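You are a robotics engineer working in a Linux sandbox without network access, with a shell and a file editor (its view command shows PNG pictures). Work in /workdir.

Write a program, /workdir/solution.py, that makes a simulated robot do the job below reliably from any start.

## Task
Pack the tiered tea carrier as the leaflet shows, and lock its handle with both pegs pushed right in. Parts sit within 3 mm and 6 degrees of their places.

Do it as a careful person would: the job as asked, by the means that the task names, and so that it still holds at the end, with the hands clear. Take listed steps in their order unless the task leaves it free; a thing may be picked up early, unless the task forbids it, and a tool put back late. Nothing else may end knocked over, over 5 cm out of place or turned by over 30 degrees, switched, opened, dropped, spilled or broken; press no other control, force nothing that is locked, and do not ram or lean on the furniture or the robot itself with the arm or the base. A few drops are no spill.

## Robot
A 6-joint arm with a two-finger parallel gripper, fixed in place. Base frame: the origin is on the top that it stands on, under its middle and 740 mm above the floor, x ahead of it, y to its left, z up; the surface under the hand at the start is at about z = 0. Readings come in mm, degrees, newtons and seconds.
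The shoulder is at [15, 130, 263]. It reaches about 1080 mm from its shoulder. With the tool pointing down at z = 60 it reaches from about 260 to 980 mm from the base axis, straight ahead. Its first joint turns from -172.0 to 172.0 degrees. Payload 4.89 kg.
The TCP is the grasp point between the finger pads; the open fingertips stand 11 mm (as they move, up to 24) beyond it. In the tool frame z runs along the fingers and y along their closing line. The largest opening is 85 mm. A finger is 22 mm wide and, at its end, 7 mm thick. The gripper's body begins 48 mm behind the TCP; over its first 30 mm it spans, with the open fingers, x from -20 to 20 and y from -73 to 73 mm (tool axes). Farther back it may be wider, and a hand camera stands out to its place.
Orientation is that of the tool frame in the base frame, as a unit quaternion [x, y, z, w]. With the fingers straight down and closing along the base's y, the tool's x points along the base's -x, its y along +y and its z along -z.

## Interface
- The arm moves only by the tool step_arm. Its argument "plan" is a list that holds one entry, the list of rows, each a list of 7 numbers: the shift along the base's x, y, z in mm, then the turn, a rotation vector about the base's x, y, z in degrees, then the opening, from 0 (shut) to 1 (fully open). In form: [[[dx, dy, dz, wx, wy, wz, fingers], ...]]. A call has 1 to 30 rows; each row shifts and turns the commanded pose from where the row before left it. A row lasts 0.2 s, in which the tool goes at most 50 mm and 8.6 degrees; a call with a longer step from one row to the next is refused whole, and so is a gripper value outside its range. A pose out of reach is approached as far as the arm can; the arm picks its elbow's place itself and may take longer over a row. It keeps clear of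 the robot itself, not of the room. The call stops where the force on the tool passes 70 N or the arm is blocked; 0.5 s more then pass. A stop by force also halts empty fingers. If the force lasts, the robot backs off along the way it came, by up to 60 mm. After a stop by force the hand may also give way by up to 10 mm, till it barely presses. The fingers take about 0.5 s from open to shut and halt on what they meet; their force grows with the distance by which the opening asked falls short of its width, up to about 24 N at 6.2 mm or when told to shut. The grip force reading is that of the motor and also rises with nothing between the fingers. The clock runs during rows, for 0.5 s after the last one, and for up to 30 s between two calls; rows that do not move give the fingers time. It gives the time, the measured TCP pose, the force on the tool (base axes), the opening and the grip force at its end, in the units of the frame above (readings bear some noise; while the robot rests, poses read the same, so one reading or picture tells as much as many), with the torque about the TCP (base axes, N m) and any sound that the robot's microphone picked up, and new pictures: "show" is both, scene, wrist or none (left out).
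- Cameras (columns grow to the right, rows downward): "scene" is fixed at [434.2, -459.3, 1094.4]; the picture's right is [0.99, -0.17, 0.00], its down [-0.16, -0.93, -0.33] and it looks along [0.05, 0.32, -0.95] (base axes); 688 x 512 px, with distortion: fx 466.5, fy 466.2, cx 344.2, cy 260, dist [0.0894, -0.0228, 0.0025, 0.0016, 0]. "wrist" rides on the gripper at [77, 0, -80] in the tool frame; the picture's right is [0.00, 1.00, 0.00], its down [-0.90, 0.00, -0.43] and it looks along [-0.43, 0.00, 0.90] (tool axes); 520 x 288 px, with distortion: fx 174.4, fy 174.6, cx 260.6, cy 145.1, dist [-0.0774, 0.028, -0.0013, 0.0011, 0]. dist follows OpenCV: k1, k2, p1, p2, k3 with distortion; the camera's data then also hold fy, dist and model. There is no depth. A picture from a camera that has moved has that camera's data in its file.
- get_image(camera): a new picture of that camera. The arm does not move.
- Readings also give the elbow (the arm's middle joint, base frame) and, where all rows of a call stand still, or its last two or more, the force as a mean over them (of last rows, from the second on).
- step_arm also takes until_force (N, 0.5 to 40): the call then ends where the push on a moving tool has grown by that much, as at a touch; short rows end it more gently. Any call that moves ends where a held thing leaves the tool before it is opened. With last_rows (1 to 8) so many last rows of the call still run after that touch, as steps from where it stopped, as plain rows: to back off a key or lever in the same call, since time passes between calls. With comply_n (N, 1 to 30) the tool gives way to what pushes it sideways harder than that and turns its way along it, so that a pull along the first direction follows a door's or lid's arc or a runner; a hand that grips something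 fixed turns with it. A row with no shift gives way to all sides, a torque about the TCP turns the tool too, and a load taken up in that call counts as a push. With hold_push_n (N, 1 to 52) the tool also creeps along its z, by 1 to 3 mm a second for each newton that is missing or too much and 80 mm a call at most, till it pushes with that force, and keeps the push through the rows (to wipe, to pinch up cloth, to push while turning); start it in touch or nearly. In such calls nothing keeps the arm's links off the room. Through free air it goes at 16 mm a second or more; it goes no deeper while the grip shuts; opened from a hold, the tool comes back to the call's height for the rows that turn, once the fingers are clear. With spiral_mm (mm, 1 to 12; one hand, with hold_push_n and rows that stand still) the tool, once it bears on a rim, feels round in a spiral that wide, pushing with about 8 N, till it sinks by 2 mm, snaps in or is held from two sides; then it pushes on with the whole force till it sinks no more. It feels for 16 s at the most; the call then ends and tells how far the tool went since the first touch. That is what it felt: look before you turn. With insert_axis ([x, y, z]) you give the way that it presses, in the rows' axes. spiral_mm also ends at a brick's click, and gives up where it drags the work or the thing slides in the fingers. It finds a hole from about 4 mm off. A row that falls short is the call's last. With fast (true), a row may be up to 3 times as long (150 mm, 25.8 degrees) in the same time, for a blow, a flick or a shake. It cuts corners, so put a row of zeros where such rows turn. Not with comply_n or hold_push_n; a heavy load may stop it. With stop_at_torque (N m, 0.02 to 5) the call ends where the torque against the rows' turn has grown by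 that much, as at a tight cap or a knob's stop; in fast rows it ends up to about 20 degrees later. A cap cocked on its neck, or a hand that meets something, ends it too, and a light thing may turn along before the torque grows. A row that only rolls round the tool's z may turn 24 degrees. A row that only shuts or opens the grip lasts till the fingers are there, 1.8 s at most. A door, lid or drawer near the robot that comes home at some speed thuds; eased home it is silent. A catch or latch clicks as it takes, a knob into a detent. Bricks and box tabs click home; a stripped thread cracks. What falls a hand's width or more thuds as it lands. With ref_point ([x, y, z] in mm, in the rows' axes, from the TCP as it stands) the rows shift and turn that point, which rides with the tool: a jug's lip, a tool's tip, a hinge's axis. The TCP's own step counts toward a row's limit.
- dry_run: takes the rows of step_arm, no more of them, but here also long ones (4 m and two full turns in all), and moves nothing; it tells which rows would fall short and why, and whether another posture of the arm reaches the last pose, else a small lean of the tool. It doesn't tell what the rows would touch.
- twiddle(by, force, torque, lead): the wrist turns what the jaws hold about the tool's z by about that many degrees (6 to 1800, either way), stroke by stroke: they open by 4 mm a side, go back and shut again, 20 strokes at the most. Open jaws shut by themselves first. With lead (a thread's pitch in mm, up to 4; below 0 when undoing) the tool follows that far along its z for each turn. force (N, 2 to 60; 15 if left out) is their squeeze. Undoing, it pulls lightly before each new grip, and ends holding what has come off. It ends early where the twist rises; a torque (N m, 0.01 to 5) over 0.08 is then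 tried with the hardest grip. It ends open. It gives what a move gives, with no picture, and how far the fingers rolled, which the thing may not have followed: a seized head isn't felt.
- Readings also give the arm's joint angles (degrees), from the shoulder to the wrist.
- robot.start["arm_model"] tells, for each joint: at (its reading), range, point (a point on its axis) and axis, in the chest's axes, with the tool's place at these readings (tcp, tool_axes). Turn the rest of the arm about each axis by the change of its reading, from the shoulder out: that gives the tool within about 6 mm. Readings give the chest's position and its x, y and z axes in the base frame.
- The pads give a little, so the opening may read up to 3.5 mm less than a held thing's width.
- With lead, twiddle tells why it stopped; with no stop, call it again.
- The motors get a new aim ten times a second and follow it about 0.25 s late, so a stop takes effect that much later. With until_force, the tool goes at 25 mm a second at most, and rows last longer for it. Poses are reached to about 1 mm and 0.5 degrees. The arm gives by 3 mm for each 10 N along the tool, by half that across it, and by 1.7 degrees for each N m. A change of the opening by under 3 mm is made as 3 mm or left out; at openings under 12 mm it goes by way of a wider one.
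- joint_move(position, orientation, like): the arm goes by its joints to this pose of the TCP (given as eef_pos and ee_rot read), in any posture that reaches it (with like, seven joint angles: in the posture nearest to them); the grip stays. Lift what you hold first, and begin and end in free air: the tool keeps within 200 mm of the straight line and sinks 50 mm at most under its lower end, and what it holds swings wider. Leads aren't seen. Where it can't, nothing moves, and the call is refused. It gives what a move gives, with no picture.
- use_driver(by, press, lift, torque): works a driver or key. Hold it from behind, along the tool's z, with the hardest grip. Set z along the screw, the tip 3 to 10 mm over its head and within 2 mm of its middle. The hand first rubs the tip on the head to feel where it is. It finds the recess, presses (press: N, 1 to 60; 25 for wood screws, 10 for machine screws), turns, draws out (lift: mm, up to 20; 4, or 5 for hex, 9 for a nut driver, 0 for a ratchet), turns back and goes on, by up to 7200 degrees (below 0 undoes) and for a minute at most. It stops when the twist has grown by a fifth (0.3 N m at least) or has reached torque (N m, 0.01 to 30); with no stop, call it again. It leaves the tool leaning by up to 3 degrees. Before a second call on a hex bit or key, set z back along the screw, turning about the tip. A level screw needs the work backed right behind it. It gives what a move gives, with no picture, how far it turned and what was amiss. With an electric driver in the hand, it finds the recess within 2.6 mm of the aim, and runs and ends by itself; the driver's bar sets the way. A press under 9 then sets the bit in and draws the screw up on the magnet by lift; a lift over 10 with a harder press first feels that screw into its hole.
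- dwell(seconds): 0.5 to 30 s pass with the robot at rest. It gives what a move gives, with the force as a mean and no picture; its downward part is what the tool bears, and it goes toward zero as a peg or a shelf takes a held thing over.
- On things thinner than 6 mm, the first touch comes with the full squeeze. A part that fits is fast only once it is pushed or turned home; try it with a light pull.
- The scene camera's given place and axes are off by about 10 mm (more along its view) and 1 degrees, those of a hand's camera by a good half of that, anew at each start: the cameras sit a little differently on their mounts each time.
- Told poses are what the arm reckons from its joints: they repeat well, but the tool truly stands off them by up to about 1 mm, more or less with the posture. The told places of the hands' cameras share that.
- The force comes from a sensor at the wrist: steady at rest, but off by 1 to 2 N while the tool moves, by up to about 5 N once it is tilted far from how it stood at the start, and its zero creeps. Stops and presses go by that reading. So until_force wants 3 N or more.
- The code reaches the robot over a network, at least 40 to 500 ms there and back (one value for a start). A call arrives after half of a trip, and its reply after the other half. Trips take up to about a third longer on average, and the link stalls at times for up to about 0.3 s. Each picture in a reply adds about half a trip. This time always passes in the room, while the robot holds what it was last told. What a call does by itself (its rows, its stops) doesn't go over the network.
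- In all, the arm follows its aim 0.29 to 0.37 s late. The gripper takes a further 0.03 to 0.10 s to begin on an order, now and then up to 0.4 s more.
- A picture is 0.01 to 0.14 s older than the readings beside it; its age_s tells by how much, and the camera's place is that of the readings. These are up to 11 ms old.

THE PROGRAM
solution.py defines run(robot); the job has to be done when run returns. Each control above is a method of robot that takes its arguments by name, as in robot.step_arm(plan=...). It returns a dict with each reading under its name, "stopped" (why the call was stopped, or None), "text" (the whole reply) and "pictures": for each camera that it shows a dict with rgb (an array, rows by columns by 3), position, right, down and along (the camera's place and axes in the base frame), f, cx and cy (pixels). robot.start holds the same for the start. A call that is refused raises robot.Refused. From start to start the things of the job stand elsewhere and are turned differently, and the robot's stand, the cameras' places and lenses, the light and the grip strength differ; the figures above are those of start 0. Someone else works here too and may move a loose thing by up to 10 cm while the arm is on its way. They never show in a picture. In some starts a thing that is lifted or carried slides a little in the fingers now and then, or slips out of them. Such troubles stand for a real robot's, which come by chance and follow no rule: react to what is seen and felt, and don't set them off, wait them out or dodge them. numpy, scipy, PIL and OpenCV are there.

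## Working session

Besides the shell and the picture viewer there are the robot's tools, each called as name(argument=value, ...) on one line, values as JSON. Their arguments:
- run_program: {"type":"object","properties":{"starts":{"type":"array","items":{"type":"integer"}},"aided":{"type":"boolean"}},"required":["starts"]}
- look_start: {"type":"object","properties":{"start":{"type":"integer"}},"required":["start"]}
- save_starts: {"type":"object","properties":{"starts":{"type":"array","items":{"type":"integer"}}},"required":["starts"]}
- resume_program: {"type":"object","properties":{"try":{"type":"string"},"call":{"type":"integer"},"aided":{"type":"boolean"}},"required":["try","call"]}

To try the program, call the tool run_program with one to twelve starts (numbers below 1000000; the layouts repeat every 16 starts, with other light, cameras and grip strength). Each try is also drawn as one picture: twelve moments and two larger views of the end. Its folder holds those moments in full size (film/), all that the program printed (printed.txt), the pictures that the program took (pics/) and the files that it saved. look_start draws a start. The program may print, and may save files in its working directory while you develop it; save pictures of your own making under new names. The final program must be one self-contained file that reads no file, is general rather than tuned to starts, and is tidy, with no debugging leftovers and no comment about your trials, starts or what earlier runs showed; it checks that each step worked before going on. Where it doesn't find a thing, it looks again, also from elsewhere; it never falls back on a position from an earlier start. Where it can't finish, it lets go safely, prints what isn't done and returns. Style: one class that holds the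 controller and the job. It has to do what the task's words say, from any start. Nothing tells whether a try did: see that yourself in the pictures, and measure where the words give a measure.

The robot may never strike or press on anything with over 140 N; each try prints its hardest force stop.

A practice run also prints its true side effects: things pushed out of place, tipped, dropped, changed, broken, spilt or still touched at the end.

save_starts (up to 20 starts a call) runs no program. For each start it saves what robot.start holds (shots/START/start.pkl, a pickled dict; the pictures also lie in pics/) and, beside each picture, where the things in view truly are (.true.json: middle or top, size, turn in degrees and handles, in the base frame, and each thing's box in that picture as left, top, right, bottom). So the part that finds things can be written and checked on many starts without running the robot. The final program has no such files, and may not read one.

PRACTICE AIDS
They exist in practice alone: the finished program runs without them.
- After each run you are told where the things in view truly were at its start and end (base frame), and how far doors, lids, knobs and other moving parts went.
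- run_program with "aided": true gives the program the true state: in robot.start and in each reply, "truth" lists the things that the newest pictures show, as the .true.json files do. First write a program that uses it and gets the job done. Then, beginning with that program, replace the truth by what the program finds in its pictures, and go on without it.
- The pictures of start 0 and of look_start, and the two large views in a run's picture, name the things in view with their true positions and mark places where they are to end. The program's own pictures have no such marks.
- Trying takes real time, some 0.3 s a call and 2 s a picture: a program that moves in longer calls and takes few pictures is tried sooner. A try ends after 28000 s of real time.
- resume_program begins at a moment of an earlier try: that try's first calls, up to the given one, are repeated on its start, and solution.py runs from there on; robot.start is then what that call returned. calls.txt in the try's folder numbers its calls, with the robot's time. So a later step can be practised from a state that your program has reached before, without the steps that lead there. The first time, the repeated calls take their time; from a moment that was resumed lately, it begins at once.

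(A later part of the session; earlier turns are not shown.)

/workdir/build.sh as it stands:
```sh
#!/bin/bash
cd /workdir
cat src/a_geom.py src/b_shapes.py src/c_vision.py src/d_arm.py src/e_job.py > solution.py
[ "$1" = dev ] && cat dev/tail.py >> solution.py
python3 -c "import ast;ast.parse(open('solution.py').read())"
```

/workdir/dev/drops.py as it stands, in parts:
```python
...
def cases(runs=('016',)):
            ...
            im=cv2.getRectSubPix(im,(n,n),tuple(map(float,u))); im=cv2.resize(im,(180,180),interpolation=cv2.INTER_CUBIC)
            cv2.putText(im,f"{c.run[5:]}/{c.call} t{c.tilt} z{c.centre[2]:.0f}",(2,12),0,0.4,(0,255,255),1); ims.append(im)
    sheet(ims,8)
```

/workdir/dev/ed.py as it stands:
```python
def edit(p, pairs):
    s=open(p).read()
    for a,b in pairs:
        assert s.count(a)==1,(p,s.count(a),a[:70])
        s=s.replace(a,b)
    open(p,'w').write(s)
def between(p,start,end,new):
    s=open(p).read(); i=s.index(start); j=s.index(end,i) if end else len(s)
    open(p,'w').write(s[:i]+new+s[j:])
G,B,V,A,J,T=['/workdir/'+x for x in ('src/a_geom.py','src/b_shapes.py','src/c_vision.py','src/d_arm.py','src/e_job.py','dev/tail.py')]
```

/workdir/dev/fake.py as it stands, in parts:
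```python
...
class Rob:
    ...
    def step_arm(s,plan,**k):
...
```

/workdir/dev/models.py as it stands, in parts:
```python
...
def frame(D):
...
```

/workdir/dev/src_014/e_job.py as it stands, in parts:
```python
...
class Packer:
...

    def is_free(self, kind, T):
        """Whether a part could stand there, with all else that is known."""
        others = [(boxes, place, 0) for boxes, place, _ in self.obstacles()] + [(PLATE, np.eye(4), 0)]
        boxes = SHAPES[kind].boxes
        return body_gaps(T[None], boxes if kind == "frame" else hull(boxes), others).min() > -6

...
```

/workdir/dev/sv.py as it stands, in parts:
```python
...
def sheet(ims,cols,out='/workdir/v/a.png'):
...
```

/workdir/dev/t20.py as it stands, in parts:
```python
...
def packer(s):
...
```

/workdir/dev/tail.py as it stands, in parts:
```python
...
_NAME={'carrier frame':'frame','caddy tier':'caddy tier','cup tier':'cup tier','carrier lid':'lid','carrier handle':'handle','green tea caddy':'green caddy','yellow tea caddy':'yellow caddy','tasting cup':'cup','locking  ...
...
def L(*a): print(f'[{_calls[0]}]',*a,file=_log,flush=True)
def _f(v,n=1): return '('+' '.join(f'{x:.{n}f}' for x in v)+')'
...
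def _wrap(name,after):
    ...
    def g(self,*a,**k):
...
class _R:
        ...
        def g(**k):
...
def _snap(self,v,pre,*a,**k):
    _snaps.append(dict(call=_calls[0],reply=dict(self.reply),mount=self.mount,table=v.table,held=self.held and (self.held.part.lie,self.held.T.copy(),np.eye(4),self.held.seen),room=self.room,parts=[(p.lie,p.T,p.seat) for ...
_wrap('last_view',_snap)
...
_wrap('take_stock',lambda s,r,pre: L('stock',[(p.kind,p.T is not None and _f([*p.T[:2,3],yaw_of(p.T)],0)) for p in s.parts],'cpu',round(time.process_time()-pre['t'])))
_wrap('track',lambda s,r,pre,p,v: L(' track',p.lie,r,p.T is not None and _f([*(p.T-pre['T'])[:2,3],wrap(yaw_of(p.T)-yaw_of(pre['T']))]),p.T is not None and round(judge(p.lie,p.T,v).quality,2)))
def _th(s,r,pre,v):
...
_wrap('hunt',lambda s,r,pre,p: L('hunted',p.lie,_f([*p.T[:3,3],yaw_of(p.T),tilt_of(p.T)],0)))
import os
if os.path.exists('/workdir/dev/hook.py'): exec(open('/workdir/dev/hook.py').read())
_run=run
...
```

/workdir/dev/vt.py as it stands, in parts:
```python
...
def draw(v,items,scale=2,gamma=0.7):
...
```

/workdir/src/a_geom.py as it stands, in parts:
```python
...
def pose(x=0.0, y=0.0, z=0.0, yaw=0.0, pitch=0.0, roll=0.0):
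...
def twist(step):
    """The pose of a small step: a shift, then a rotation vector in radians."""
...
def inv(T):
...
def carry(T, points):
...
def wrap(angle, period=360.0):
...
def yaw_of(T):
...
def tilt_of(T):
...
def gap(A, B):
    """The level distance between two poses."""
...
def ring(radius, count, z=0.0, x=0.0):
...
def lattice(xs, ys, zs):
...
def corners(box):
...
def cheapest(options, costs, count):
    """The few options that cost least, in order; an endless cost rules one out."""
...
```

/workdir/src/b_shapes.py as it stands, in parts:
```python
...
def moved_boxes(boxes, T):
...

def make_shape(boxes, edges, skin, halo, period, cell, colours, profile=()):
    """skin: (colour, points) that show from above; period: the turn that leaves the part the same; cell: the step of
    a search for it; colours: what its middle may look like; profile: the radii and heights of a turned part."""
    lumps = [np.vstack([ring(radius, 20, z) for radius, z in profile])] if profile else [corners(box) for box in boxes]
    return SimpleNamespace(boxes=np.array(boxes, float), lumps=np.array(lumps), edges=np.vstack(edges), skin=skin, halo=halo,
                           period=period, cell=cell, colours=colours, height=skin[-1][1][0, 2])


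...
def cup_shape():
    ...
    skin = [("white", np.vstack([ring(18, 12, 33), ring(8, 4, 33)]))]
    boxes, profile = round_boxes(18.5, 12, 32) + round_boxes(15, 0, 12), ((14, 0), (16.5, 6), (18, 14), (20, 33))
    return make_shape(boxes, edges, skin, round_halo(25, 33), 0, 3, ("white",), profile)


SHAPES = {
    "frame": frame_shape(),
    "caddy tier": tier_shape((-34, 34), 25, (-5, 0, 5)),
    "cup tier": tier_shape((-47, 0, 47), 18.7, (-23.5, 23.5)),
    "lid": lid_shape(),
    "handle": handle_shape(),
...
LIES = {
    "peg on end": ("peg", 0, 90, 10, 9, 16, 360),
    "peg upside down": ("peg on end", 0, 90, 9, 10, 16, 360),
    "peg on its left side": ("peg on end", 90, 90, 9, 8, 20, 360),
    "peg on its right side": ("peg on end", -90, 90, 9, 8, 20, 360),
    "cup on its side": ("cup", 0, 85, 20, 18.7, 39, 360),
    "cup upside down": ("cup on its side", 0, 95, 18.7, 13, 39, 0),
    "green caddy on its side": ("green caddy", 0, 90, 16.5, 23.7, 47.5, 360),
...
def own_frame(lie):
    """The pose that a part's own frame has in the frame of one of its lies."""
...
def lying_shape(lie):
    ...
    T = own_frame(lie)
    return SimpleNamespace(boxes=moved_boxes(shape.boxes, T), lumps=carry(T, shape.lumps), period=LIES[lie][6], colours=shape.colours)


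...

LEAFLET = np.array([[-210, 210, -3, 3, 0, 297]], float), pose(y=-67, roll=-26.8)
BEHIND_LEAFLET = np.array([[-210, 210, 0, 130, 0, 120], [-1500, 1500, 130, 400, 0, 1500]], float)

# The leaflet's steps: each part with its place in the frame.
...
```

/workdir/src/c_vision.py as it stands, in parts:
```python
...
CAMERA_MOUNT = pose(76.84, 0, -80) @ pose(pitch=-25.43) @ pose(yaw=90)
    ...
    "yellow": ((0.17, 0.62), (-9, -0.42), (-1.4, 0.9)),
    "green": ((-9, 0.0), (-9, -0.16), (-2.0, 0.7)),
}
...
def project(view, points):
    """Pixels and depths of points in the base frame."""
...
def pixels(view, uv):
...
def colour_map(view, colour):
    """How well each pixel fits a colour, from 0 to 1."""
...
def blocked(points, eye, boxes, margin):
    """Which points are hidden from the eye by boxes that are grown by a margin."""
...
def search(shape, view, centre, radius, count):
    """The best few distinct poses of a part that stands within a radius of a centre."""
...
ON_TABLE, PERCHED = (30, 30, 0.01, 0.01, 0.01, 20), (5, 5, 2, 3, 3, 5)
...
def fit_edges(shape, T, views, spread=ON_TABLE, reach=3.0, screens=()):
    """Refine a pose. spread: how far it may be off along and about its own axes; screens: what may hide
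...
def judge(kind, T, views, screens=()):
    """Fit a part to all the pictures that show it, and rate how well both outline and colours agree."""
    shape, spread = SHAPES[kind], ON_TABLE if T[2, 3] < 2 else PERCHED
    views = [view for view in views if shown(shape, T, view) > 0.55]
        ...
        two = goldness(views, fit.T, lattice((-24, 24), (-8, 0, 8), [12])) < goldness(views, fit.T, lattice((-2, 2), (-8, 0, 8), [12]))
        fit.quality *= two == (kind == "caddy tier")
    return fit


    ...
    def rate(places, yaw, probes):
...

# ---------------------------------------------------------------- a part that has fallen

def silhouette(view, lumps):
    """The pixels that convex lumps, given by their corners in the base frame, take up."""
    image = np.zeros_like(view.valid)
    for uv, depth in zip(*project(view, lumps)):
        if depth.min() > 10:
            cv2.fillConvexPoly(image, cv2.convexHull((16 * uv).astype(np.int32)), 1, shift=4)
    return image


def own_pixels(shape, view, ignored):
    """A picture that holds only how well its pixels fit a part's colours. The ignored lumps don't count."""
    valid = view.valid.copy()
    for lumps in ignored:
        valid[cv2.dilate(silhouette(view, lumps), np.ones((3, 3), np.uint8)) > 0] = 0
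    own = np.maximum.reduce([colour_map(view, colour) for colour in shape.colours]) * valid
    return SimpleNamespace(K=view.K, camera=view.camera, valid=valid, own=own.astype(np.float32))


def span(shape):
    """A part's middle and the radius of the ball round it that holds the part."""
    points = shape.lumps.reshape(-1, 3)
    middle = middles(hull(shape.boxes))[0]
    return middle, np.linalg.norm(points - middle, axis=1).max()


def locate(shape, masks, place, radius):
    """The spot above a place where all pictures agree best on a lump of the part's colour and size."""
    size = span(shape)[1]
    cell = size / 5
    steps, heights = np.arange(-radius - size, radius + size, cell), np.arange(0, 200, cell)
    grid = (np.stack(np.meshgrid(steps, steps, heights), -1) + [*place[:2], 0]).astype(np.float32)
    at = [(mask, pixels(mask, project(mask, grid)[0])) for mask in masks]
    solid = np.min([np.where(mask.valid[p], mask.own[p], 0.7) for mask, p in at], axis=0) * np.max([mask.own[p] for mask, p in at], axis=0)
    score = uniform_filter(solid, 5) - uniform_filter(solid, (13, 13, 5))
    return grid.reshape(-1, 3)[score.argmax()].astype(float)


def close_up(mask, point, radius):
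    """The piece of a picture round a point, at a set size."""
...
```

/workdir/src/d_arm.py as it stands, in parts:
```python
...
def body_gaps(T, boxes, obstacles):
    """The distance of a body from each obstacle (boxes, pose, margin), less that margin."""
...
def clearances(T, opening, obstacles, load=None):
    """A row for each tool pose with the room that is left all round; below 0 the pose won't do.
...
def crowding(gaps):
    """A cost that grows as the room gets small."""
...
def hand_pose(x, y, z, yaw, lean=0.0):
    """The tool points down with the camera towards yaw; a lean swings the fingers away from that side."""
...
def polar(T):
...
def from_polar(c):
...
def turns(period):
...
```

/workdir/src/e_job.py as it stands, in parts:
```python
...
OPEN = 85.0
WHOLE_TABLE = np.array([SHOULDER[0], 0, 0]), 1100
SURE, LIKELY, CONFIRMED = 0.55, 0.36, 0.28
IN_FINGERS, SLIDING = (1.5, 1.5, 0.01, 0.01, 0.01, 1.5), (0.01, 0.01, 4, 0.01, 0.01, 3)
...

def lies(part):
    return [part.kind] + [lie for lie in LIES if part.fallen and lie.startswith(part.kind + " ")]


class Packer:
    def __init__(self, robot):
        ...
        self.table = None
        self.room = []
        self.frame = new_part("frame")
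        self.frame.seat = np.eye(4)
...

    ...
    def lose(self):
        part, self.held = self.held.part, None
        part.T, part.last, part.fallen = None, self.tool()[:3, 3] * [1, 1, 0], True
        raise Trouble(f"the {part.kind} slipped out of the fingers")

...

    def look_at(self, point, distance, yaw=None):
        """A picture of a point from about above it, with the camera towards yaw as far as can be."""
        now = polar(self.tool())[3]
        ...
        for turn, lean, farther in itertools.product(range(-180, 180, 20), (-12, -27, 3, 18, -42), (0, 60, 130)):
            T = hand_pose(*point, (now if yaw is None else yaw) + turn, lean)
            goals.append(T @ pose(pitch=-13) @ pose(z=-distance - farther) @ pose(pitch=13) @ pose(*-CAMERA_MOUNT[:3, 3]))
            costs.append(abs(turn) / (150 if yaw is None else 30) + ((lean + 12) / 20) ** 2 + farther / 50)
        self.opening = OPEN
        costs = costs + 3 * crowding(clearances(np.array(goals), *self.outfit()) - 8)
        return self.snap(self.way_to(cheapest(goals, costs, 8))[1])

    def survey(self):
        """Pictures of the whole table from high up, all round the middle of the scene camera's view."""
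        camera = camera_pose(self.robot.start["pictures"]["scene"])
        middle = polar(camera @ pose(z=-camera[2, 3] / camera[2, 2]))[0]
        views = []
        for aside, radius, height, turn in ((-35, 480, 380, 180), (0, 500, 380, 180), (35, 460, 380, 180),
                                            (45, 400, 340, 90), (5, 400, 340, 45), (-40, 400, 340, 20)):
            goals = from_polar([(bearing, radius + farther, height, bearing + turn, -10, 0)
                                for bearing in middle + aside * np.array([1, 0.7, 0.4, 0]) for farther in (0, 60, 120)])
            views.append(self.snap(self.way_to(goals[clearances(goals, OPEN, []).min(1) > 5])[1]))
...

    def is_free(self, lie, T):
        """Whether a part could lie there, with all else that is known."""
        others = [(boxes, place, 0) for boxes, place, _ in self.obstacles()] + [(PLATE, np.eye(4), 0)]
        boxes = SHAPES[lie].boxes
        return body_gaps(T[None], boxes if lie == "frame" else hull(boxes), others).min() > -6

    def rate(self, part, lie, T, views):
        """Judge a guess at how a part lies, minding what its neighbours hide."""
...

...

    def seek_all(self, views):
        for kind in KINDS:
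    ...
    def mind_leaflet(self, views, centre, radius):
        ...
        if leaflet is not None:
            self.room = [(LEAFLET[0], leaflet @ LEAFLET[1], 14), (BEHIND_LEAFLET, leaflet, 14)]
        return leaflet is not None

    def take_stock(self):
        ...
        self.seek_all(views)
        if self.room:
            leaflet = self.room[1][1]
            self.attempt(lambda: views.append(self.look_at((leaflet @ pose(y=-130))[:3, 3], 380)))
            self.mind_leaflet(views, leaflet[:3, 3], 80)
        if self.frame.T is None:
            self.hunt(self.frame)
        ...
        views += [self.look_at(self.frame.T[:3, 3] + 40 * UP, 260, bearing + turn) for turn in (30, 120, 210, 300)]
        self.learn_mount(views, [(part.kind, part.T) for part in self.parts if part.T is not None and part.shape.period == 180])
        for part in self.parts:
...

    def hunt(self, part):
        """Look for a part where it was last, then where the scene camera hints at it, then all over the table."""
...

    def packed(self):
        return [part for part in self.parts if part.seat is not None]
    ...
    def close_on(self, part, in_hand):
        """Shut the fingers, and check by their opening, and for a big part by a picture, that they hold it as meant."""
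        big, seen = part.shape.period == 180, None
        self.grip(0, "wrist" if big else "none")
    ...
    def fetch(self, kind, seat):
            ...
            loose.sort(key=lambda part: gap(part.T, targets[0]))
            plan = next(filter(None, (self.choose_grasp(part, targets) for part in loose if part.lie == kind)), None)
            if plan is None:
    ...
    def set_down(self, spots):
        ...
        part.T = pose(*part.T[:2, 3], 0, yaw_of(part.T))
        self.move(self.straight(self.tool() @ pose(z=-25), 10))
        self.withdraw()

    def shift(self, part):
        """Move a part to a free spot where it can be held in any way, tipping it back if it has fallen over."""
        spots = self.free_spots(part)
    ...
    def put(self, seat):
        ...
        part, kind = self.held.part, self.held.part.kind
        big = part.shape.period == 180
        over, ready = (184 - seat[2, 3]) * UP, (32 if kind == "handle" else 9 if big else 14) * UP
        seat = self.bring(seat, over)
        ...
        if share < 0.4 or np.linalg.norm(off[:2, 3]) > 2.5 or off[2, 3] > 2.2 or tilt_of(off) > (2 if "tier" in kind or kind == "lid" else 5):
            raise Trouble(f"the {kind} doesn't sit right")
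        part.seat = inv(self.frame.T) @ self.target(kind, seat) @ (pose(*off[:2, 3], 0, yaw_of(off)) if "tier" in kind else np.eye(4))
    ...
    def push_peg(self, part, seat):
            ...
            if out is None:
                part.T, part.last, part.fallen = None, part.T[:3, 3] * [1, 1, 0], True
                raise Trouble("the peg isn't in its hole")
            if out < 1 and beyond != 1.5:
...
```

View /workdir/v/a.png

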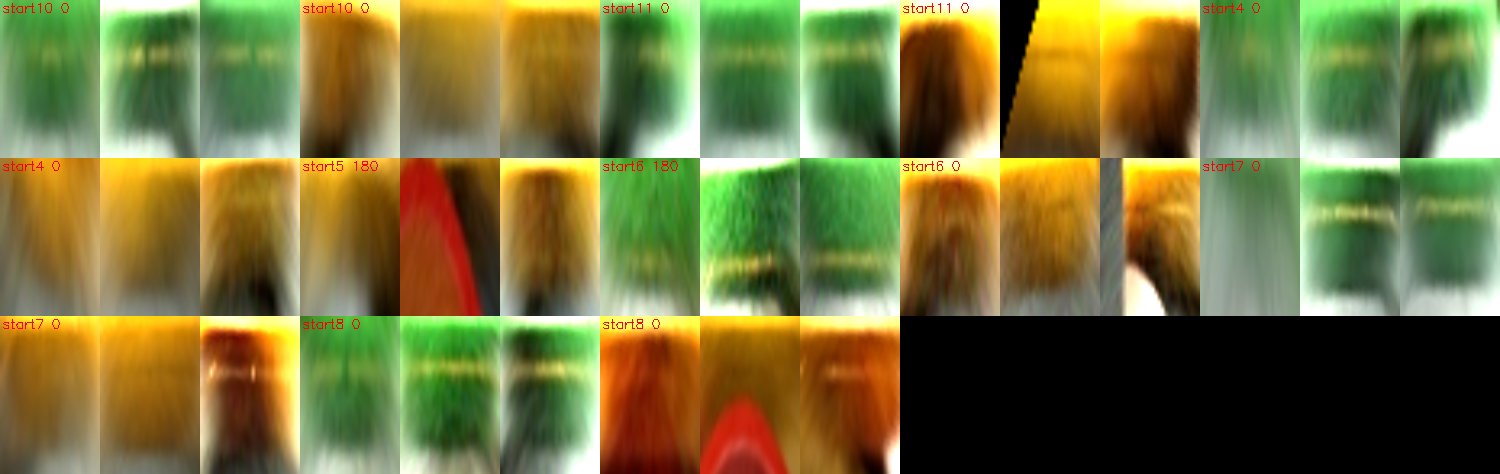

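```bash
cd /workdir/dev; export OMP_NUM_THREADS=1 OPENBLAS_NUM_THREADS=1; python3 - <<'E'
exec(open('/workdir/dev/ed.py').read())
edit(V,[('''    "green": ((-9, 0.0)''','''    "deep yellow": ((0.17, 0.62), (-9, -0.72), (-2.2, 0.9)),
    "green": ((-9, 0.0)''')])
between(V,"# ---------------------------------------------------------------- a part that has fallen",None,'''# ---------------------------------------------------------------- a part that has fallen

def silhouette(view, lumps):
    """The pixels that convex lumps, given by their corners in the base frame, take up."""
    image = np.zeros_like(view.valid)
    for uv, depth in zip(*project(view, lumps)):
        if depth.min() > 10:
            cv2.fillConvexPoly(image, cv2.convexHull((16 * uv).astype(np.int32)), 1, shift=4)
    return image


def make_mask(kind, view, known):
    """Which pixels have a part's colours (tint), and which could belong to it (solid): on the bare table, all that isn't table.
    known: the lumps of other things, the small ones first; those with the part's colours don't count."""
    colours = ["deep yellow"] if kind == "yellow caddy" else SHAPES[kind].colours
    tint = np.maximum.reduce([colour_map(view, colour) for colour in colours])
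    solid, valid = 1 - colour_map(view, "table"), view.valid.copy()
    for lumps in known:
        area = cv2.dilate(silhouette(view, lumps), np.ones((5, 5), np.uint8)) * valid > 0
        solid[area] = tint[area]
        valid[area] = tint[area].sum() < 0.3 * area.sum()
    return SimpleNamespace(K=view.K, camera=view.camera, valid=valid, tint=tint * valid, solid=solid * valid)


def locate(shape, masks, place, radius, count):
    """The few spots above a place where the pictures agree best on a lump of the part's colour and size."""
    cell = shape.size / 5
    steps = np.arange(-radius - shape.size, radius + shape.size, cell)
    grid = (np.stack(np.meshgrid(steps, steps, np.arange(0, 200, cell)), -1) + [*place[:2], 0]).astype(np.float32)
    at = [(mask, pixels(mask, project(mask, grid)[0])) for mask in masks]
    tints = np.array([np.where(mask.valid[p], mask.tint[p], 0.6) for mask, p in at])
    filled = tints.min(0) * (sum(mask.valid[p] for mask, p in at) > 1)
    score = uniform_filter(filled, 5) * (1 - uniform_filter(tints.mean(0), (13, 13, 1))) ** 2
    score, grid, spots = score.ravel(), grid.reshape(-1, 3), []
    score[np.linalg.norm(grid[:, :2] - place[:2], axis=1) > radius] = 0
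    while len(spots) < count and score.max() > 0.06:
        spots.append(grid[score.argmax()].astype(float))
        score[np.linalg.norm((grid - spots[-1]) * [1, 1, 0.3], axis=1) < 1.5 * shape.size] = 0
    return spots


def close_up(mask, point, radius):
    """The piece of a mask round a point, at a set size."""
    uv, depth = project(mask, point[None])
    zoom = 64 * max(depth[0], 10) / (mask.K[0, 0] * radius)
    A = np.c_[zoom * np.eye(2), 64 - zoom * uv[0]]
    solid, valid = (cv2.warpAffine(image, A, (128, 128)) for image in (mask.solid, mask.valid))
    return SimpleNamespace(K=np.r_[A, [[0, 0, 1]]] @ mask.K, camera=mask.camera, valid=valid, solid=solid * valid)


def overlap(shape, T, masks):
    """How well a part's silhouette agrees with some close-ups, from 0 to 1."""
    both, either = 0, 100
    for mask in masks:
        inside = silhouette(mask, carry(T, shape.lumps))
        around = cv2.dilate(inside, np.ones((13, 13), np.uint8)) - inside
        both += cv2.mean(mask.solid, inside)[0] * cv2.countNonZero(inside)
        either += cv2.countNonZero(inside * mask.valid) + cv2.mean(mask.solid, around)[0] * cv2.countNonZero(around)
    return both / either


def fit_silhouette(shape, T, masks):
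    """Refine a rough pose in all six ways. A level pose is preferred, and none may reach into the table."""
    scale = np.r_[np.full(3, shape.size / 6), 0.15, 0.15, 0.15 * bool(shape.period)]

    def moved(step):
        return T @ pose(*shape.middle) @ twist(step * scale) @ pose(*-shape.middle)

    def cost(step):
        S = moved(step)
        return 0.002 * tilt_of(S) - 0.02 * min(carry(S, shape.lumps)[..., 2].min(), 0) - overlap(shape, S, masks)

    step = np.zeros(6)
    for _ in range(2):
        best = minimize(cost, step, method="Nelder-Mead", options={"initial_simplex": step + np.eye(7, 6) - 0.2, "maxfev": 150})
        step = best.x
    return moved(step), -best.fun


def level_pose(shape, middle, yaw):
    """A level pose with the part's middle at a point, or standing on the table if it is about that low."""
    T = pose(*middle, yaw) @ pose(*-shape.middle)
    T[2, 3] *= T[2, 3] > 2.5
    return T


def band(views, T):
    """How clearly a line runs round a caddy where its lid should end."""
    total = 0
    for view in views:
        sight = view.camera[:3, 3] - carry(T, ring(23.7, 72, 16))
        facing = (ring(1, 72) @ T[:3, :3].T * sight).sum(1) / np.linalg.norm(sight, axis=1)
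        uv = np.float32([project(view, carry(T, ring(23.7, 72, z)))[0] for z in np.arange(18, 28.1, 0.5)])
        tone = uniform_filter(cv2.remap(view.tone, uv[..., 0], uv[..., 1], cv2.INTER_CUBIC), (1, 5, 1), mode="wrap")
        ridge = np.linalg.norm(2 * tone[5:-5] - tone[:-10] - tone[10:], axis=2)
        total += (ridge * (facing - 0.3).clip(0) * view.valid[pixels(view, uv[10])]).sum(1).max()
    return total


def find_lie(kind, views, known, place):
    """How a part lies near a place that several pictures show from different sides, or None."""
    masks = [make_mask(kind, view, known) for view in views]
    spots = locate(SHAPES[kind], masks, place, 50, 1)
    if not spots:
        return None
    masks, fits = [close_up(mask, spots[0], 2 * SHAPES[kind].size) for mask in masks], []
    for lie in [kind] + [lie for lie in LIES if lie.startswith(kind + " ")]:
        shape, own = SHAPES[lie], own_frame(lie)
        yaw = max(range(0, shape.period or 1, 15), key=lambda yaw: overlap(shape, level_pose(shape, spots[0], yaw), masks))
        for turn in range(0, shape.period or 1, 180):
            T, rating = fit_silhouette(shape, level_pose(shape, spots[0], yaw + turn), masks)
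            edges = fit_edges(SHAPES[kind], T @ own, views, (3, 3, 3, 4, 4, 4))
            fits.append(SimpleNamespace(lie=lie, T=edges.T @ inv(own) if edges.share > 0.5 else T, rating=0.7 * rating + 0.3 * edges.share,
                                        parts=(rating, edges.share)))
    best = max(fits, key=lambda fit: fit.rating)
    if kind.endswith("caddy"):
        other = {kind: kind + " upside down", kind + " upside down": kind}.get(best.lie, best.lie)
        ends = [(best.lie, best.T), (other, best.T @ pose(yaw=180))]
        best.lie, best.T = max(ends, key=lambda end: band(views, end[1] @ own_frame(end[0])) * (1.15 if end[0] == kind else 1))
    best.fits = fits
    return best
''')
edit(B,[('''    return SimpleNamespace(boxes=np.array(boxes, float), lumps=np.array(lumps), edges=np.vstack(edges), skin=skin, halo=halo,
                           period=period, cell=cell, colours=colours, height=skin[-1][1][0, 2])
''','''    return make_body(np.array(boxes, float), np.array(lumps), period, edges=np.vstack(edges), skin=skin, halo=halo,
                     cell=cell, colours=colours, height=skin[-1][1][0, 2])
'''),
('''def make_shape(boxes''','''def make_body(boxes, lumps, period, **more):
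    """boxes: for keeping clear; lumps: convex pieces, by their corners; period: the turn that leaves the part the same."""
    middle = (lumps.min((0, 1)) + lumps.max((0, 1))) / 2
    return SimpleNamespace(boxes=boxes, lumps=lumps, period=period, middle=middle, size=np.linalg.norm(lumps - middle, axis=2).max(), **more)


def make_shape(boxes'''),
('''    """skin: (colour, points) that show from above; period: the turn that leaves the part the same; cell: the step of
    a search for it; colours: what its middle may look like; profile: the radii and heights of a turned part."""''',
'''    """skin: (colour, points) that show from above; cell: the step of a search for the part;
    colours: what its middle may look like; profile: the radii and heights of a turned part."""'''),
('''    return SimpleNamespace(boxes=moved_boxes(shape.boxes, T), lumps=carry(T, shape.lumps), period=LIES[lie][6], colours=shape.colours)''',
'''    return make_body(moved_boxes(shape.boxes, T), carry(T, shape.lumps), LIES[lie][6])'''),
('''LEAFLET = np.array([[-210, 210, -3, 3, 0, 297]], float), pose(y=-67, roll=-26.8)
''','''LEAFLET = np.array([[-210, 210, -3, 3, 0, 297]], float), pose(y=-67, roll=-26.8)
LEAFLET_TILES = carry(LEAFLET[1], lattice(range(-220, 220, 44), [0], range(-8, 297, 44))[:, None] + corners((0, 44, -4, 4, 0, 44)))
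''')])
edit(J,[('''def lies(part):
    return [part.kind] + [lie for lie in LIES if part.fallen and lie.startswith(part.kind + " ")]
''','''def is_big(part):
    return SHAPES[part.kind].period == 180


def is_ready(part):
    """Whether a part can go straight to its seat: upright, and if it is small, on the table."""
    return part.lie == part.kind and (is_big(part) or part.T[2, 3] < 2)


def mislay(part, place):
    """Note that a part has fallen somewhere near a place."""
    lay(part, part.kind, None)
    part.last, part.fallen = place * [1, 1, 0], True
'''),
('''        part.T, part.last, part.fallen = None, self.tool()[:3, 3] * [1, 1, 0], True
''','''        mislay(part, self.tool()[:3, 3])
'''),
('''                part.T, part.last, part.fallen = None, part.T[:3, 3] * [1, 1, 0], True
''','''                mislay(part, part.T[:3, 3])
'''),
('''    def look_at(self, point, distance, yaw=None):
        """A picture of a point from about above it, with the camera towards yaw as far as can be."""''',
'''    def look_at(self, point, distance, yaw=None, slant=np.eye(4)):
        """A picture of a point from about above it, or at a slant, with the camera towards yaw as far as can be."""'''),
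('''            T = hand_pose(*point, (now if yaw is None else yaw) + turn, lean)
''','''            T = pose(*point) @ slant @ hand_pose(0, 0, 0, (now if yaw is None else yaw) + turn, lean)
'''),
('''        costs = costs + 3 * crowding(clearances(np.array(goals), *self.outfit()) - 8)
        return self.snap(self.way_to(cheapest(goals, costs, 8))[1])
''','''        costs = costs + 3 * crowding(clearances(np.array(goals), *self.outfit()) - 8)
        for boxes, place, _ in self.obstacles():
            costs += 3 * blocked((inv(place) @ goals @ CAMERA_MOUNT)[:, :3, 3], carry(inv(place), point[None])[0], boxes, 0)
        return self.snap(self.way_to(cheapest(goals, costs, 8))[1])

    def look_round(self, point, distance, slant, sides):
        """Slanting pictures of a point from those of some sides that the hand can get to."""
        views = []
        for side in polar(self.tool())[3] + np.array(sides):
            self.attempt(lambda: views.append(self.look_at(point, distance, None, pose(yaw=side, pitch=slant) @ pose(yaw=-side))))
        return views
'''),
('''    def is_free(self, lie, T):
        """Whether a part could lie there, with all else that is known."""''','''    def is_free(self, kind, T):
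        """Whether a part could stand there, with all else that is known."""'''),
('''        boxes = SHAPES[lie].boxes
        return body_gaps(T[None], boxes if lie == "frame"''','''        boxes = SHAPES[kind].boxes
        return body_gaps(T[None], boxes if kind == "frame"'''),
('''            self.room = [(LEAFLET[0], leaflet @ LEAFLET[1], 14), (BEHIND_LEAFLET, leaflet, 14)]
''','''            self.leaflet, self.room = leaflet, [(LEAFLET[0], leaflet @ LEAFLET[1], 14), (BEHIND_LEAFLET, leaflet, 14)]
'''),
('''        if self.room:
            leaflet = self.room[1][1]
            self.attempt(lambda: views.append(self.look_at((leaflet @ pose(y=-130))[:3, 3], 380)))
            self.mind_leaflet(views, leaflet[:3, 3], 80)
''','''        if self.room:
            self.attempt(lambda: views.append(self.look_at((self.leaflet @ pose(y=-130))[:3, 3], 380)))
            self.mind_leaflet(views, self.leaflet[:3, 3], 80)
'''),
('''        self.room = []
''','''        self.leaflet = None
        self.room = []
'''),
('''[(part.kind, part.T) for part in self.parts if part.T is not None and part.shape.period == 180]''','''[(part.kind, part.T) for part in self.parts if part.T is not None and is_big(part)]'''),
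('''        big, seen = part.shape.period == 180, None''','''        big, seen = is_big(part), None'''),
('''        big = part.shape.period == 180
''','''        big = is_big(part)
'''),
('''for part in loose if part.lie == kind)), None)''','''for part in loose if is_ready(part))), None)'''),
('''            raise Trouble(f"the {kind} doesn't sit right")''','''            if not big:
                mislay(part, part.T[:3, 3])
            raise Trouble(f"the {kind} doesn't sit right")'''),
('''        self.move(self.straight(self.tool() @ pose(z=-25), 10))
        self.withdraw()
''','''        self.move(self.straight(self.tool() @ pose(z=-25), 10))
        self.withdraw()
        if part.fallen:
            mislay(part, part.T[:3, 3])
'''),
])
between(J,"    def rate(self, part, lie","    def seek_all",'''    def rate(self, part, T, views):
        """Judge a guess at where a part stands, minding what its neighbours hide."""
        return judge(part.kind, T, views, [(other.shape.boxes, other.T) for other in self.parts
                                           if other is not part and other.T is not None and gap(other.T, T) < 260])

    def seek(self, parts, views, centre, radius):
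        """Look for parts that are alike and stand on the table."""
        kind, fits = parts[0].kind, []
        for view in [*views, None]:
            for T in search(SHAPES[kind], view, centre, radius, 4) if view else ():
                if self.is_free(kind, T) and all(gap(T, fit.T) > 8 for fit in fits if fit.quality > LIKELY):
                    fits.append(self.rate(parts[0], T, views))
            for fit in sorted(fits, key=lambda fit: -fit.quality):
                if fit.quality > (SURE if view else LIKELY) and self.is_free(kind, fit.T):
                    parts.pop().T = fit.T
                    if not parts:
                        return

''')
between(J,"    def hunt(self, part):","    def packed(self)",'''    def known_lumps(self, without):
        """The lumps of all that is known but one part, in the base frame, the small things first."""
        others = sorted((part for part in self.parts if part is not without and part.T is not None), key=lambda part: part.shape.size)
        return [carry(part.T, part.shape.lumps) for part in others] + ([carry(self.leaflet, LEAFLET_TILES)] if self.room else [])

    def examine(self, part, spot, views):
        """Look closely at a spot from three sides. Tells whether the part lies there, and if so notes how."""
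        before, part.T = part.T, level_pose(part.shape, spot, 0)
        views = views + self.look_round(spot, 110 + 1.2 * part.shape.size, 35, (0, 120, 240))
        part.T, fit = before, find_lie(part.kind, views, self.known_lumps(part), spot)
        if fit is None or fit.rating < LYING_THERE:
            return False
        shape = SHAPES[fit.lie]
        leans = is_big(part) and tilt_of(fit.T) > 2
        lay(part, fit.lie, fit.T if leans else level_pose(shape, carry(fit.T, shape.middle[None])[0], yaw_of(fit.T)))
        return True

    def look_for(self, part, place):
        """Look for a part round a place. One that has fallen may lie in any way, also on another part."""
        views = [self.look_at(place, 330)]
        self.seek([part], views, place, 320)
        if part.T is None or (part.fallen and not is_big(part)):
            views += self.look_round(place, 330, 20, (90, -90))
            masks = [make_mask(part.kind, view, self.known_lumps(part)) for view in views]
            any(self.examine(part, spot, views[:1]) for spot in locate(part.shape, masks, place, 300, 3))

    def hunt(self, part):
        """Look for a part where it was last, then where the scene camera hints at it, then all over the table."""
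        def places():
            if part.last is not None:
                yield part.last
            for T in search(SHAPES[part.kind], self.overview(), *WHOLE_TABLE, 6):
                if self.is_free(part.kind, T):
                    yield T[:3, 3]
            middle = polar(self.tool() if self.frame.T is None else self.frame.T)[0]
            for radius, aside in ((800, 0), (800, -25), (800, 25), (450, 60), (450, 0), (450, -60), (800, -50)):
                yield from_polar((middle + aside, radius, 0, 0, 0, 0))[0, :3, 3]

        for place in places():
            self.attempt(partial(self.look_for, part, place))
            if part.T is not None:
                return
        raise Trouble(f"the {part.kind} can't be found")

    def track(self, part, views):
        """Measure a loose part anew; it may have been moved. Tells whether it still lies about as it did."""
        before = part.T
        if not is_ready(part):
            middle = carry(before, part.shape.middle[None])[0]
            if overlap(part.shape, before, [close_up(make_mask(part.kind, views[-1], self.known_lumps(part)), middle, 2 * part.shape.size)]) < 0.45:
                mislay(part, middle)
            return part.T is not None
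        fits = [self.rate(part, before, views)]
        if fits[0].quality < SURE:
            fits += [self.rate(part, T, views) for T in search(part.shape, views[-1], before[:3, 3], 18, 2)]
        fit = max(fits, key=lambda fit: fit.quality)
        if fit.quality > CONFIRMED:
            part.T = nearest_turn(part.shape.period, fit.T, before)
        else:
            part.T, part.last = None, before[:3, 3] * [1, 1, 0]
            self.seek([part], views[-1:], part.last, 130)
        return part.T is not None and gap(part.T, before) < 12 and abs(wrap(yaw_of(part.T) - yaw_of(before))) < 12

''')
edit(J,[("SURE, LIKELY, CONFIRMED = 0.55, 0.36, 0.28","SURE, LIKELY, CONFIRMED, LYING_THERE = 0.55, 0.36, 0.28, 0.55")])
edit(V,[("ON_TABLE if T[2, 3] < 2 else PERCHED","ON_TABLE if T[2, 3] < 2 and tilt_of(T) < 1 else PERCHED")])
E
cat > t22.py <<'E'
from drops import *
import sys
sel=sys.argv[1].split(','); ims=[]; R=[]
for c in cases():
    if not any(c.kind.endswith(k) for k in sel): continue
    s=c.snaps[-1]; V=[vw(x) for x in c.snaps]; p=packer(s); p.leaflet=p.room and p.room[1][1]
    q=min([q for q in p.parts if q.kind==c.kind and q.T is not None],key=lambda q:np.linalg.norm(q.T[:2,3]-c.centre[:2])); K=p.known_lumps(q)
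    t0=time.time(); f=find_lie(c.kind,V,K,c.centre+[12,-9,0])
    if f is None: print('NONE',c.run[5:],c.call,c.kind,c.tilt,int(c.centre[2])); continue
    lie,T,r=f.lie,f.T,f.rating; O=T@own_frame(lie); m=carry(O,SHAPES[c.kind].middle[None])[0]
    nxt=max((g for g in f.fits if g.lie!=lie or abs(wrap(yaw_of(g.T)-yaw_of(T)))>60),key=lambda g:g.rating,default=None)
    ok=abs(tilt_of(O)-c.tilt)<(12 if SHAPES[c.kind].size<50 else 3) and np.linalg.norm(m-c.centre)<4; R.append(ok)
    if not ok or r<0.65 or '-v' in sys.argv: print('ok ' if ok else 'BAD',c.run[5:],c.call,c.kind,c.tilt,int(c.centre[2]),'|',lie[len(c.kind):],round(tilt_of(O)),(m-c.centre).round().astype(int).tolist(),f'{r:.2f}',np.round(f.parts,2),nxt and f'{nxt.lie[len(c.kind):]} {nxt.rating:.2f}',f'{time.time()-t0:.1f}s')
    if not ok or r<0.6:
        for v in V[1:]:
            k=close_up(make_mask(c.kind,v,K),c.centre,2*SHAPES[c.kind].size); A=(k.K@inv(v.K))[:2]
            im=cv2.warpAffine(draw(v,[],1),A,(128,128)); mk=np.dstack([k.solid*255]*3).astype(np.uint8); mk[k.valid==0]=(90,0,0)
            for q in (im,mk): cv2.drawContours(q,cv2.findContours(silhouette(k,carry(T,SHAPES[lie].lumps)),0,1)[0],-1,(0,0,255))
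            cv2.putText(im,f"{c.run[5:]}/{c.call}",(2,12),0,0.4,(0,255,255),1); ims+=[im,mk]
print(sum(R),len(R))
if ims: sheet(ims,12)
E
python3 t22.py peg,cup,caddy
```

```text
NONE 10 130 yellow caddy 0 17
BAD 11 81 cup 0 17 |  0 [-45, -20, 0] 0.86 [0.84 0.92]  upside down 0.69 0.6s
BAD 11 100 cup 180 17 |  on its side 85 [1, 2, 1] 0.63 [0.81 0.21]  upside down 0.63 0.6s
NONE 4 103 cup 0 29
BAD 5 112 yellow caddy 180 17 |  2 [0, 0, 0] 0.84 [0.84 0.85]  upside down 0.81 1.1s
BAD 6 65 cup 85 18 |  upside down 179 [6, 8, 16] 0.51 [0.65 0.19]  on its side 0.50 1.0s
BAD 7 83 cup 85 19 |  upside down 168 [0, 3, 6] 0.55 [0.66 0.3 ]  on its side 0.53 0.9s
NONE 7 131 yellow caddy 0 17
45 50
```

View /workdir/v/a.png

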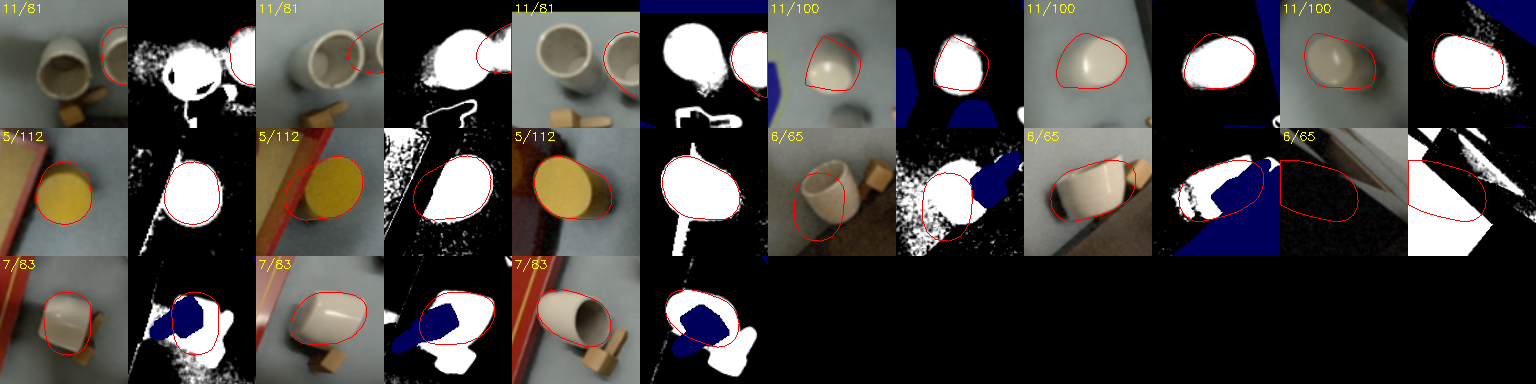

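```bash
cd /workdir/dev; export OMP_NUM_THREADS=1 OPENBLAS_NUM_THREADS=1; cat > t28.py <<'E'
from drops import *
D=[]
for c in cases():
    s=c.snaps[-1]
    if c.kind=='yellow caddy':
        out=[]
        for x in c.snaps:
            v=vw(x); m=cv2.erode(silhouette(v,carry(pose(*c.centre[:2],c.centre[2]-17),SHAPES[c.kind].lumps)),np.ones((3,3)))*v.valid>0
            out.append(m.any() and round(float(np.median(v.tone[m][:,1])-v.table[1]),2))
        g=[]
        for x in c.snaps:
          v=vw(x)
          for k,T,_ in s['parts']:
            if 'tier' in k and T is not None:
                at=pixels(v,project(v,carry(T,SHAPES[k].skin[2][1]))[0]); ok=v.valid[at]>0
                if ok.sum()>5: g.append(round(float(np.median(v.tone[at][ok,1])-v.table[1]),2))
        print(c.run,out,'gold',g)
    if c.kind!='cup' or c.centre[2]>20 or (c.run[5:],c.call) in (('11',81),('6',65),('7',83)) or (c.tilt==0 and c.call%3): continue
    V=[vw(x) for x in c.snaps[1:]]; p=packer(s); p.leaflet=p.room and p.room[1][1]
    q=min([q for q in p.parts if q.kind==c.kind and q.T is not None],key=lambda q:np.linalg.norm(q.T[:2,3]-c.centre[:2])); K=p.known_lumps(q)
    M=[close_up(make_mask('cup',v,K),c.centre,2*SHAPES['cup'].size) for v in V]; lie={0:'cup',85:'cup on its side',180:'cup upside down'}[c.tilt]; sh=SHAPES[lie]
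    y=max(range(0,sh.period or 1,10),key=lambda y:overlap(sh,level_pose(sh,c.centre,y),M)); T,r=fit_silhouette(sh,level_pose(sh,c.centre,y),M); D.append((T@own_frame(lie),M,c.tilt))
Z=(0,3,8,16,24,33); rad=np.array([14,15.3,16.9,18.2,19,20.])
def body(rad): return make_body(SHAPES['cup'].boxes,np.vstack([ring(r,20,z) for r,z in zip(rad,Z)])[None],0)
f=lambda rad:-np.mean([overlap(body(rad),T,M) for T,M,_ in D])
print(len(D),f(rad)); r=minimize(f,rad,method='Nelder-Mead',options=dict(initial_simplex=rad+np.eye(7,6)*1.5-.2,maxfev=400)); print(r.x.round(1),r.fun)
E
python3 t28.py
```

```text
start10 [-0.57, -0.93, -1.69, -1.34] gold [-0.63, -0.76]
start11 [-1.3, -0.8, -1.77, -0.93] gold [-0.61, -0.93, -0.67, -0.72]
start4 [-0.83, -1.76, -1.82, -0.76] gold [-0.61]
start5 [-0.53, -1.26, -1.85, -0.99] gold [-0.66, -0.59, -0.67, -0.27, -0.69, -0.73, -0.57]
start6 [-0.96, -0.95, -1.88, -1.01] gold [-0.62, -0.63, -0.72, -0.03, -0.77]
start7 [-0.57, -1.55, -1.93, -1.03] gold [-0.64, -0.59, -0.59, -0.19, -0.72, -0.8]
start8 [-0.87, -1.1, -1.95, -0.84] gold [-0.68, -0.64, -0.76, -1.95, -0.68]
8 -0.8642492060278137
[13.7 16.3 18.1 18.6 18.2 20. ] -0.8707409065614451
```

```bash
cd /workdir/dev; export OMP_NUM_THREADS=1 OPENBLAS_NUM_THREADS=1; python3 - <<'E'
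exec(open('/workdir/dev/ed.py').read())
edit(B,[("((14, 0), (16.5, 6), (18, 14), (20, 33))","((13.8, 0), (16.3, 3), (17.9, 8), (19.9, 33))"),("20, 18.7, 39, 360","20, 18.9, 39, 360"),("95, 18.7, 13,","95, 18.9, 13,")])
edit(V,[('''    colours = ["deep yellow"] if kind == "yellow caddy" else SHAPES[kind].colours
    tint = np.maximum.reduce([colour_map(view, colour) for colour in colours])
''','''    tint = np.maximum.reduce([colour_map(view, colour) for colour in SHAPES[kind].colours])
    distinct = colour_map(view, "deep yellow") if kind == "yellow caddy" else tint
'''),("        solid[area] = tint[area]\n","        solid[area] = tint[area] = distinct[area]\n")])
E
python3 t22.py cup,caddy; python3 t22.py lid,handle,tier -v
```

```text
BAD 11 81 cup 0 17 |  0 [-45, -20, 0] 0.86 [0.83 0.92]  upside down 0.66 0.7s
ok  11 100 cup 180 17 |  upside down 179 [0, 0, 4] 0.64 [0.88 0.09]  0.62 0.6s
NONE 4 103 cup 0 29
BAD 5 112 yellow caddy 180 17 |  2 [0, 0, 0] 0.84 [0.84 0.85]  upside down 0.81 0.6s
BAD 6 65 cup 85 18 |  upside down 180 [5, 8, 16] 0.49 [0.65 0.14]  on its side 0.49 0.7s
BAD 7 83 cup 85 19 |  upside down 180 [1, 3, 5] 0.56 [0.67 0.32]  on its side 0.55 0.6s
32 36
BAD 10 146 handle 103 15 |  0 [45, -7, 12] 0.44 [0.56 0.18] None 0.7s
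ok  10 162 lid 0 16 |  0 [0, 0, -1] 0.92 [0.96 0.85] None 0.2s
ok  10 178 cup tier 23 42 |  24 [0, 0, 0] 0.92 [0.9  0.95] None 0.3s
ok  11 149 handle 0 26 |  0 [1, 0, 2] 0.81 [0.81 0.82] None 0.6s
BAD 11 165 lid 15 42 |  4 [-12, 31, -4] 0.51 [0.67 0.12] None 0.2s
ok  11 181 cup tier 8 35 |  8 [1, 0, 1] 0.89 [0.91 0.86] None 0.3s
ok  4 152 handle 0 26 |  1 [0, -1, 2] 0.82 [0.84 0.77] None 0.6s
ok  4 168 lid 0 16 |  0 [0, 0, 0] 0.87 [0.92 0.75] None 0.2s
ok  4 184 cup tier 0 26 |  0 [0, 0, 0] 0.91 [0.93 0.89] None 0.3s
ok  5 128 handle 0 26 |  1 [0, 0, 2] 0.81 [0.8  0.85] None 0.6s
ok  5 144 lid 0 16 |  0 [0, 0, -1] 0.90 [0.93 0.83] None 0.2s
ok  5 160 cup tier 8 31 |  8 [-1, 0, 1] 0.92 [0.93 0.9 ] None 0.3s
ok  6 152 handle 7 39 |  6 [1, 0, 0] 0.75 [0.79 0.68] None 0.6s
ok  6 168 lid 7 25 |  7 [0, 0, 1] 0.89 [0.91 0.85] None 0.2s
NONE 6 185 cup tier 44 91
NONE 7 147 handle 3 45
NONE 7 163 lid 180 16
BAD 7 179 cup tier 28 53 |  6 [-11, 24, -17] 0.57 [0.75 0.17] None 0.3s
ok  8 146 handle 0 26 |  1 [1, -1, 1] 0.80 [0.81 0.77] None 0.6s
BAD 8 162 cup tier 13 42 |  10 [0, 0, -4] 0.77 [0.88 0.52] None 0.3s
13 17
```

```bash
cd /workdir/dev; export OMP_NUM_THREADS=1 OPENBLAS_NUM_THREADS=1; python3 - <<'E'
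exec(open('/workdir/dev/ed.py').read())
edit(V,[('''    step = np.zeros(6)
    for _ in range(2):
        best = minimize(cost, step, method="Nelder-Mead", options={"initial_simplex": step + np.eye(7, 6) - 0.2, "maxfev": 150})
''','''    step = np.zeros(6)
    for reach in (1.5, -1.5, 1, -0.5):
        best = minimize(cost, step, method="Nelder-Mead", options={"initial_simplex": step + reach * np.eye(7, 6), "maxfev": 120})
''')])
edit(T,[("import os\n",'''_fl=find_lie
def find_lie(kind,views,known,place):
    f=_fl(kind,views,known,place); tr=[t for t in _snaps[-1]['reply'].get('truth',[]) if _NAME.get(t['name'])==kind]
    t=min(tr,key=lambda t:np.linalg.norm(t['centre']-place),default=None); _snaps[-1]['examine']=(kind,len(views),place,t)
    if f is None: L(' EXAM',kind,len(views),'none',_f(place,0),t and (t['centre'],t['tilt'])); return f
    O=f.T@own_frame(f.lie)
    L(' EXAM',f.lie,len(views),f'r{f.rating:.2f}',f'tilt {tilt_of(O):.0f} z {f.T[2,3]:.0f}',t and f"| true tilt {t['tilt']} z {t['centre'][2]:.0f} err "+_f(carry(O,SHAPES[kind].middle[None])[0]-t['centre'],0)); return f
_wrap('mind_leaflet',lambda s,r,pre,*a: L('leaflet',r and _f([*s.leaflet[:2,3],yaw_of(s.leaflet)],0)))
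import os
'''),("room=self.room,","room=self.room,leaflet=self.leaflet,"),("round(judge(p.lie,p.T,v).quality,2)))","is_ready(p) and round(judge(p.lie,p.T,v).quality,2)))")])
E
python3 t22.py lid,handle,tier,peg; cat > hook_drop.py <<'E'
_rng=np.random.default_rng(); _dropped=set(); _big=_rng.choice(['caddy tier','cup tier','lid','handle'])
_bring=Packer.bring
def _drop_bring(self,seat,shift):
    part=self.held.part; n=len(self.packed())
    if n in _dropped or (is_big(part) and part.kind!=_big): return _bring(self,seat,shift)
    _dropped.add(n)
    seats=seat@turns(part.shape.period); seats=cheapest(seats,self.put_costs(part,self.target(part.kind,seats)@inv(self.held.T)),6)
    _,path=self.way_to([self.aim(self.target(part.kind,s),shift) for s in seats])
    rows=self.rows(path); cut=int(len(rows)*_rng.uniform(0.35,0.85))
    if cut>22: self.move(path[:cut-15]); path=path[cut-15:]; rows=self.rows(path); cut=15
    rows=rows[:cut+2]
    for r in rows[cut:]: r[6]=1.0
    self.opening=OPEN; self.reply=self.robot.step_arm(plan=[rows],show='none'); L('DROPPED',part.kind,_f(path[cut][:3,3],0)); self.lose()
Packer.bring=_drop_bring
E
cp hook_drop.py hook.py; cd ..; ./build.sh dev; cd dev; python3 fake.py 0 7 2>&1 | tail -5 | cut -c1-200
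```

```text
BAD 10 146 handle 103 15 |  0 [2, -6, 11] 0.48 [0.62 0.16] None 1.1s
BAD 11 165 lid 15 42 |  1 [-10, 31, -4] 0.51 [0.67 0.14] None 0.6s
NONE 6 185 cup tier 44 91
NONE 7 147 handle 3 45
NONE 7 163 lid 180 16
BAD 7 179 cup tier 28 53 |  0 [-11, 26, -21] 0.57 [0.76 0.13] None 0.8s
BAD 8 162 cup tier 13 42 |  1 [-1, 3, -7] 0.73 [0.89 0.37] None 0.8s
29 33
0 ok 12 None 286 4
7 ok 12 None 296 6
```

```bash
cd /workdir/dev; export OMP_NUM_THREADS=1 OPENBLAS_NUM_THREADS=1; python3 - <<'E'
exec(open('/workdir/dev/ed.py').read())
edit(V,[("return 0.002 * tilt_of(S) - 0.02 * min(carry(S, shape.lumps)[..., 2].min(), 0) - overlap(shape, S, masks)","return (0.04 * tilt_of(S) - 0.5 * min(carry(S, shape.lumps)[..., 2].min(), 0)) / shape.size - overlap(shape, S, masks)")])
E
python3 t22.py lid,handle,tier,peg; cd ..; ./build.sh dev
```

```text
BAD 10 146 handle 103 15 |  2 [2, -5, 10] 0.49 [0.62 0.2 ] None 1.0s
BAD 11 165 lid 15 42 |  12 [-13, 31, -10] 0.53 [0.69 0.15] None 0.6s
NONE 6 185 cup tier 44 91
NONE 7 147 handle 3 45
NONE 7 163 lid 180 16
BAD 7 179 cup tier 28 53 |  5 [-10, 26, -19] 0.58 [0.76 0.15] None 0.6s
BAD 8 162 cup tier 13 42 |  10 [0, 0, -4] 0.78 [0.89 0.52] None 0.5s
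29 33
```

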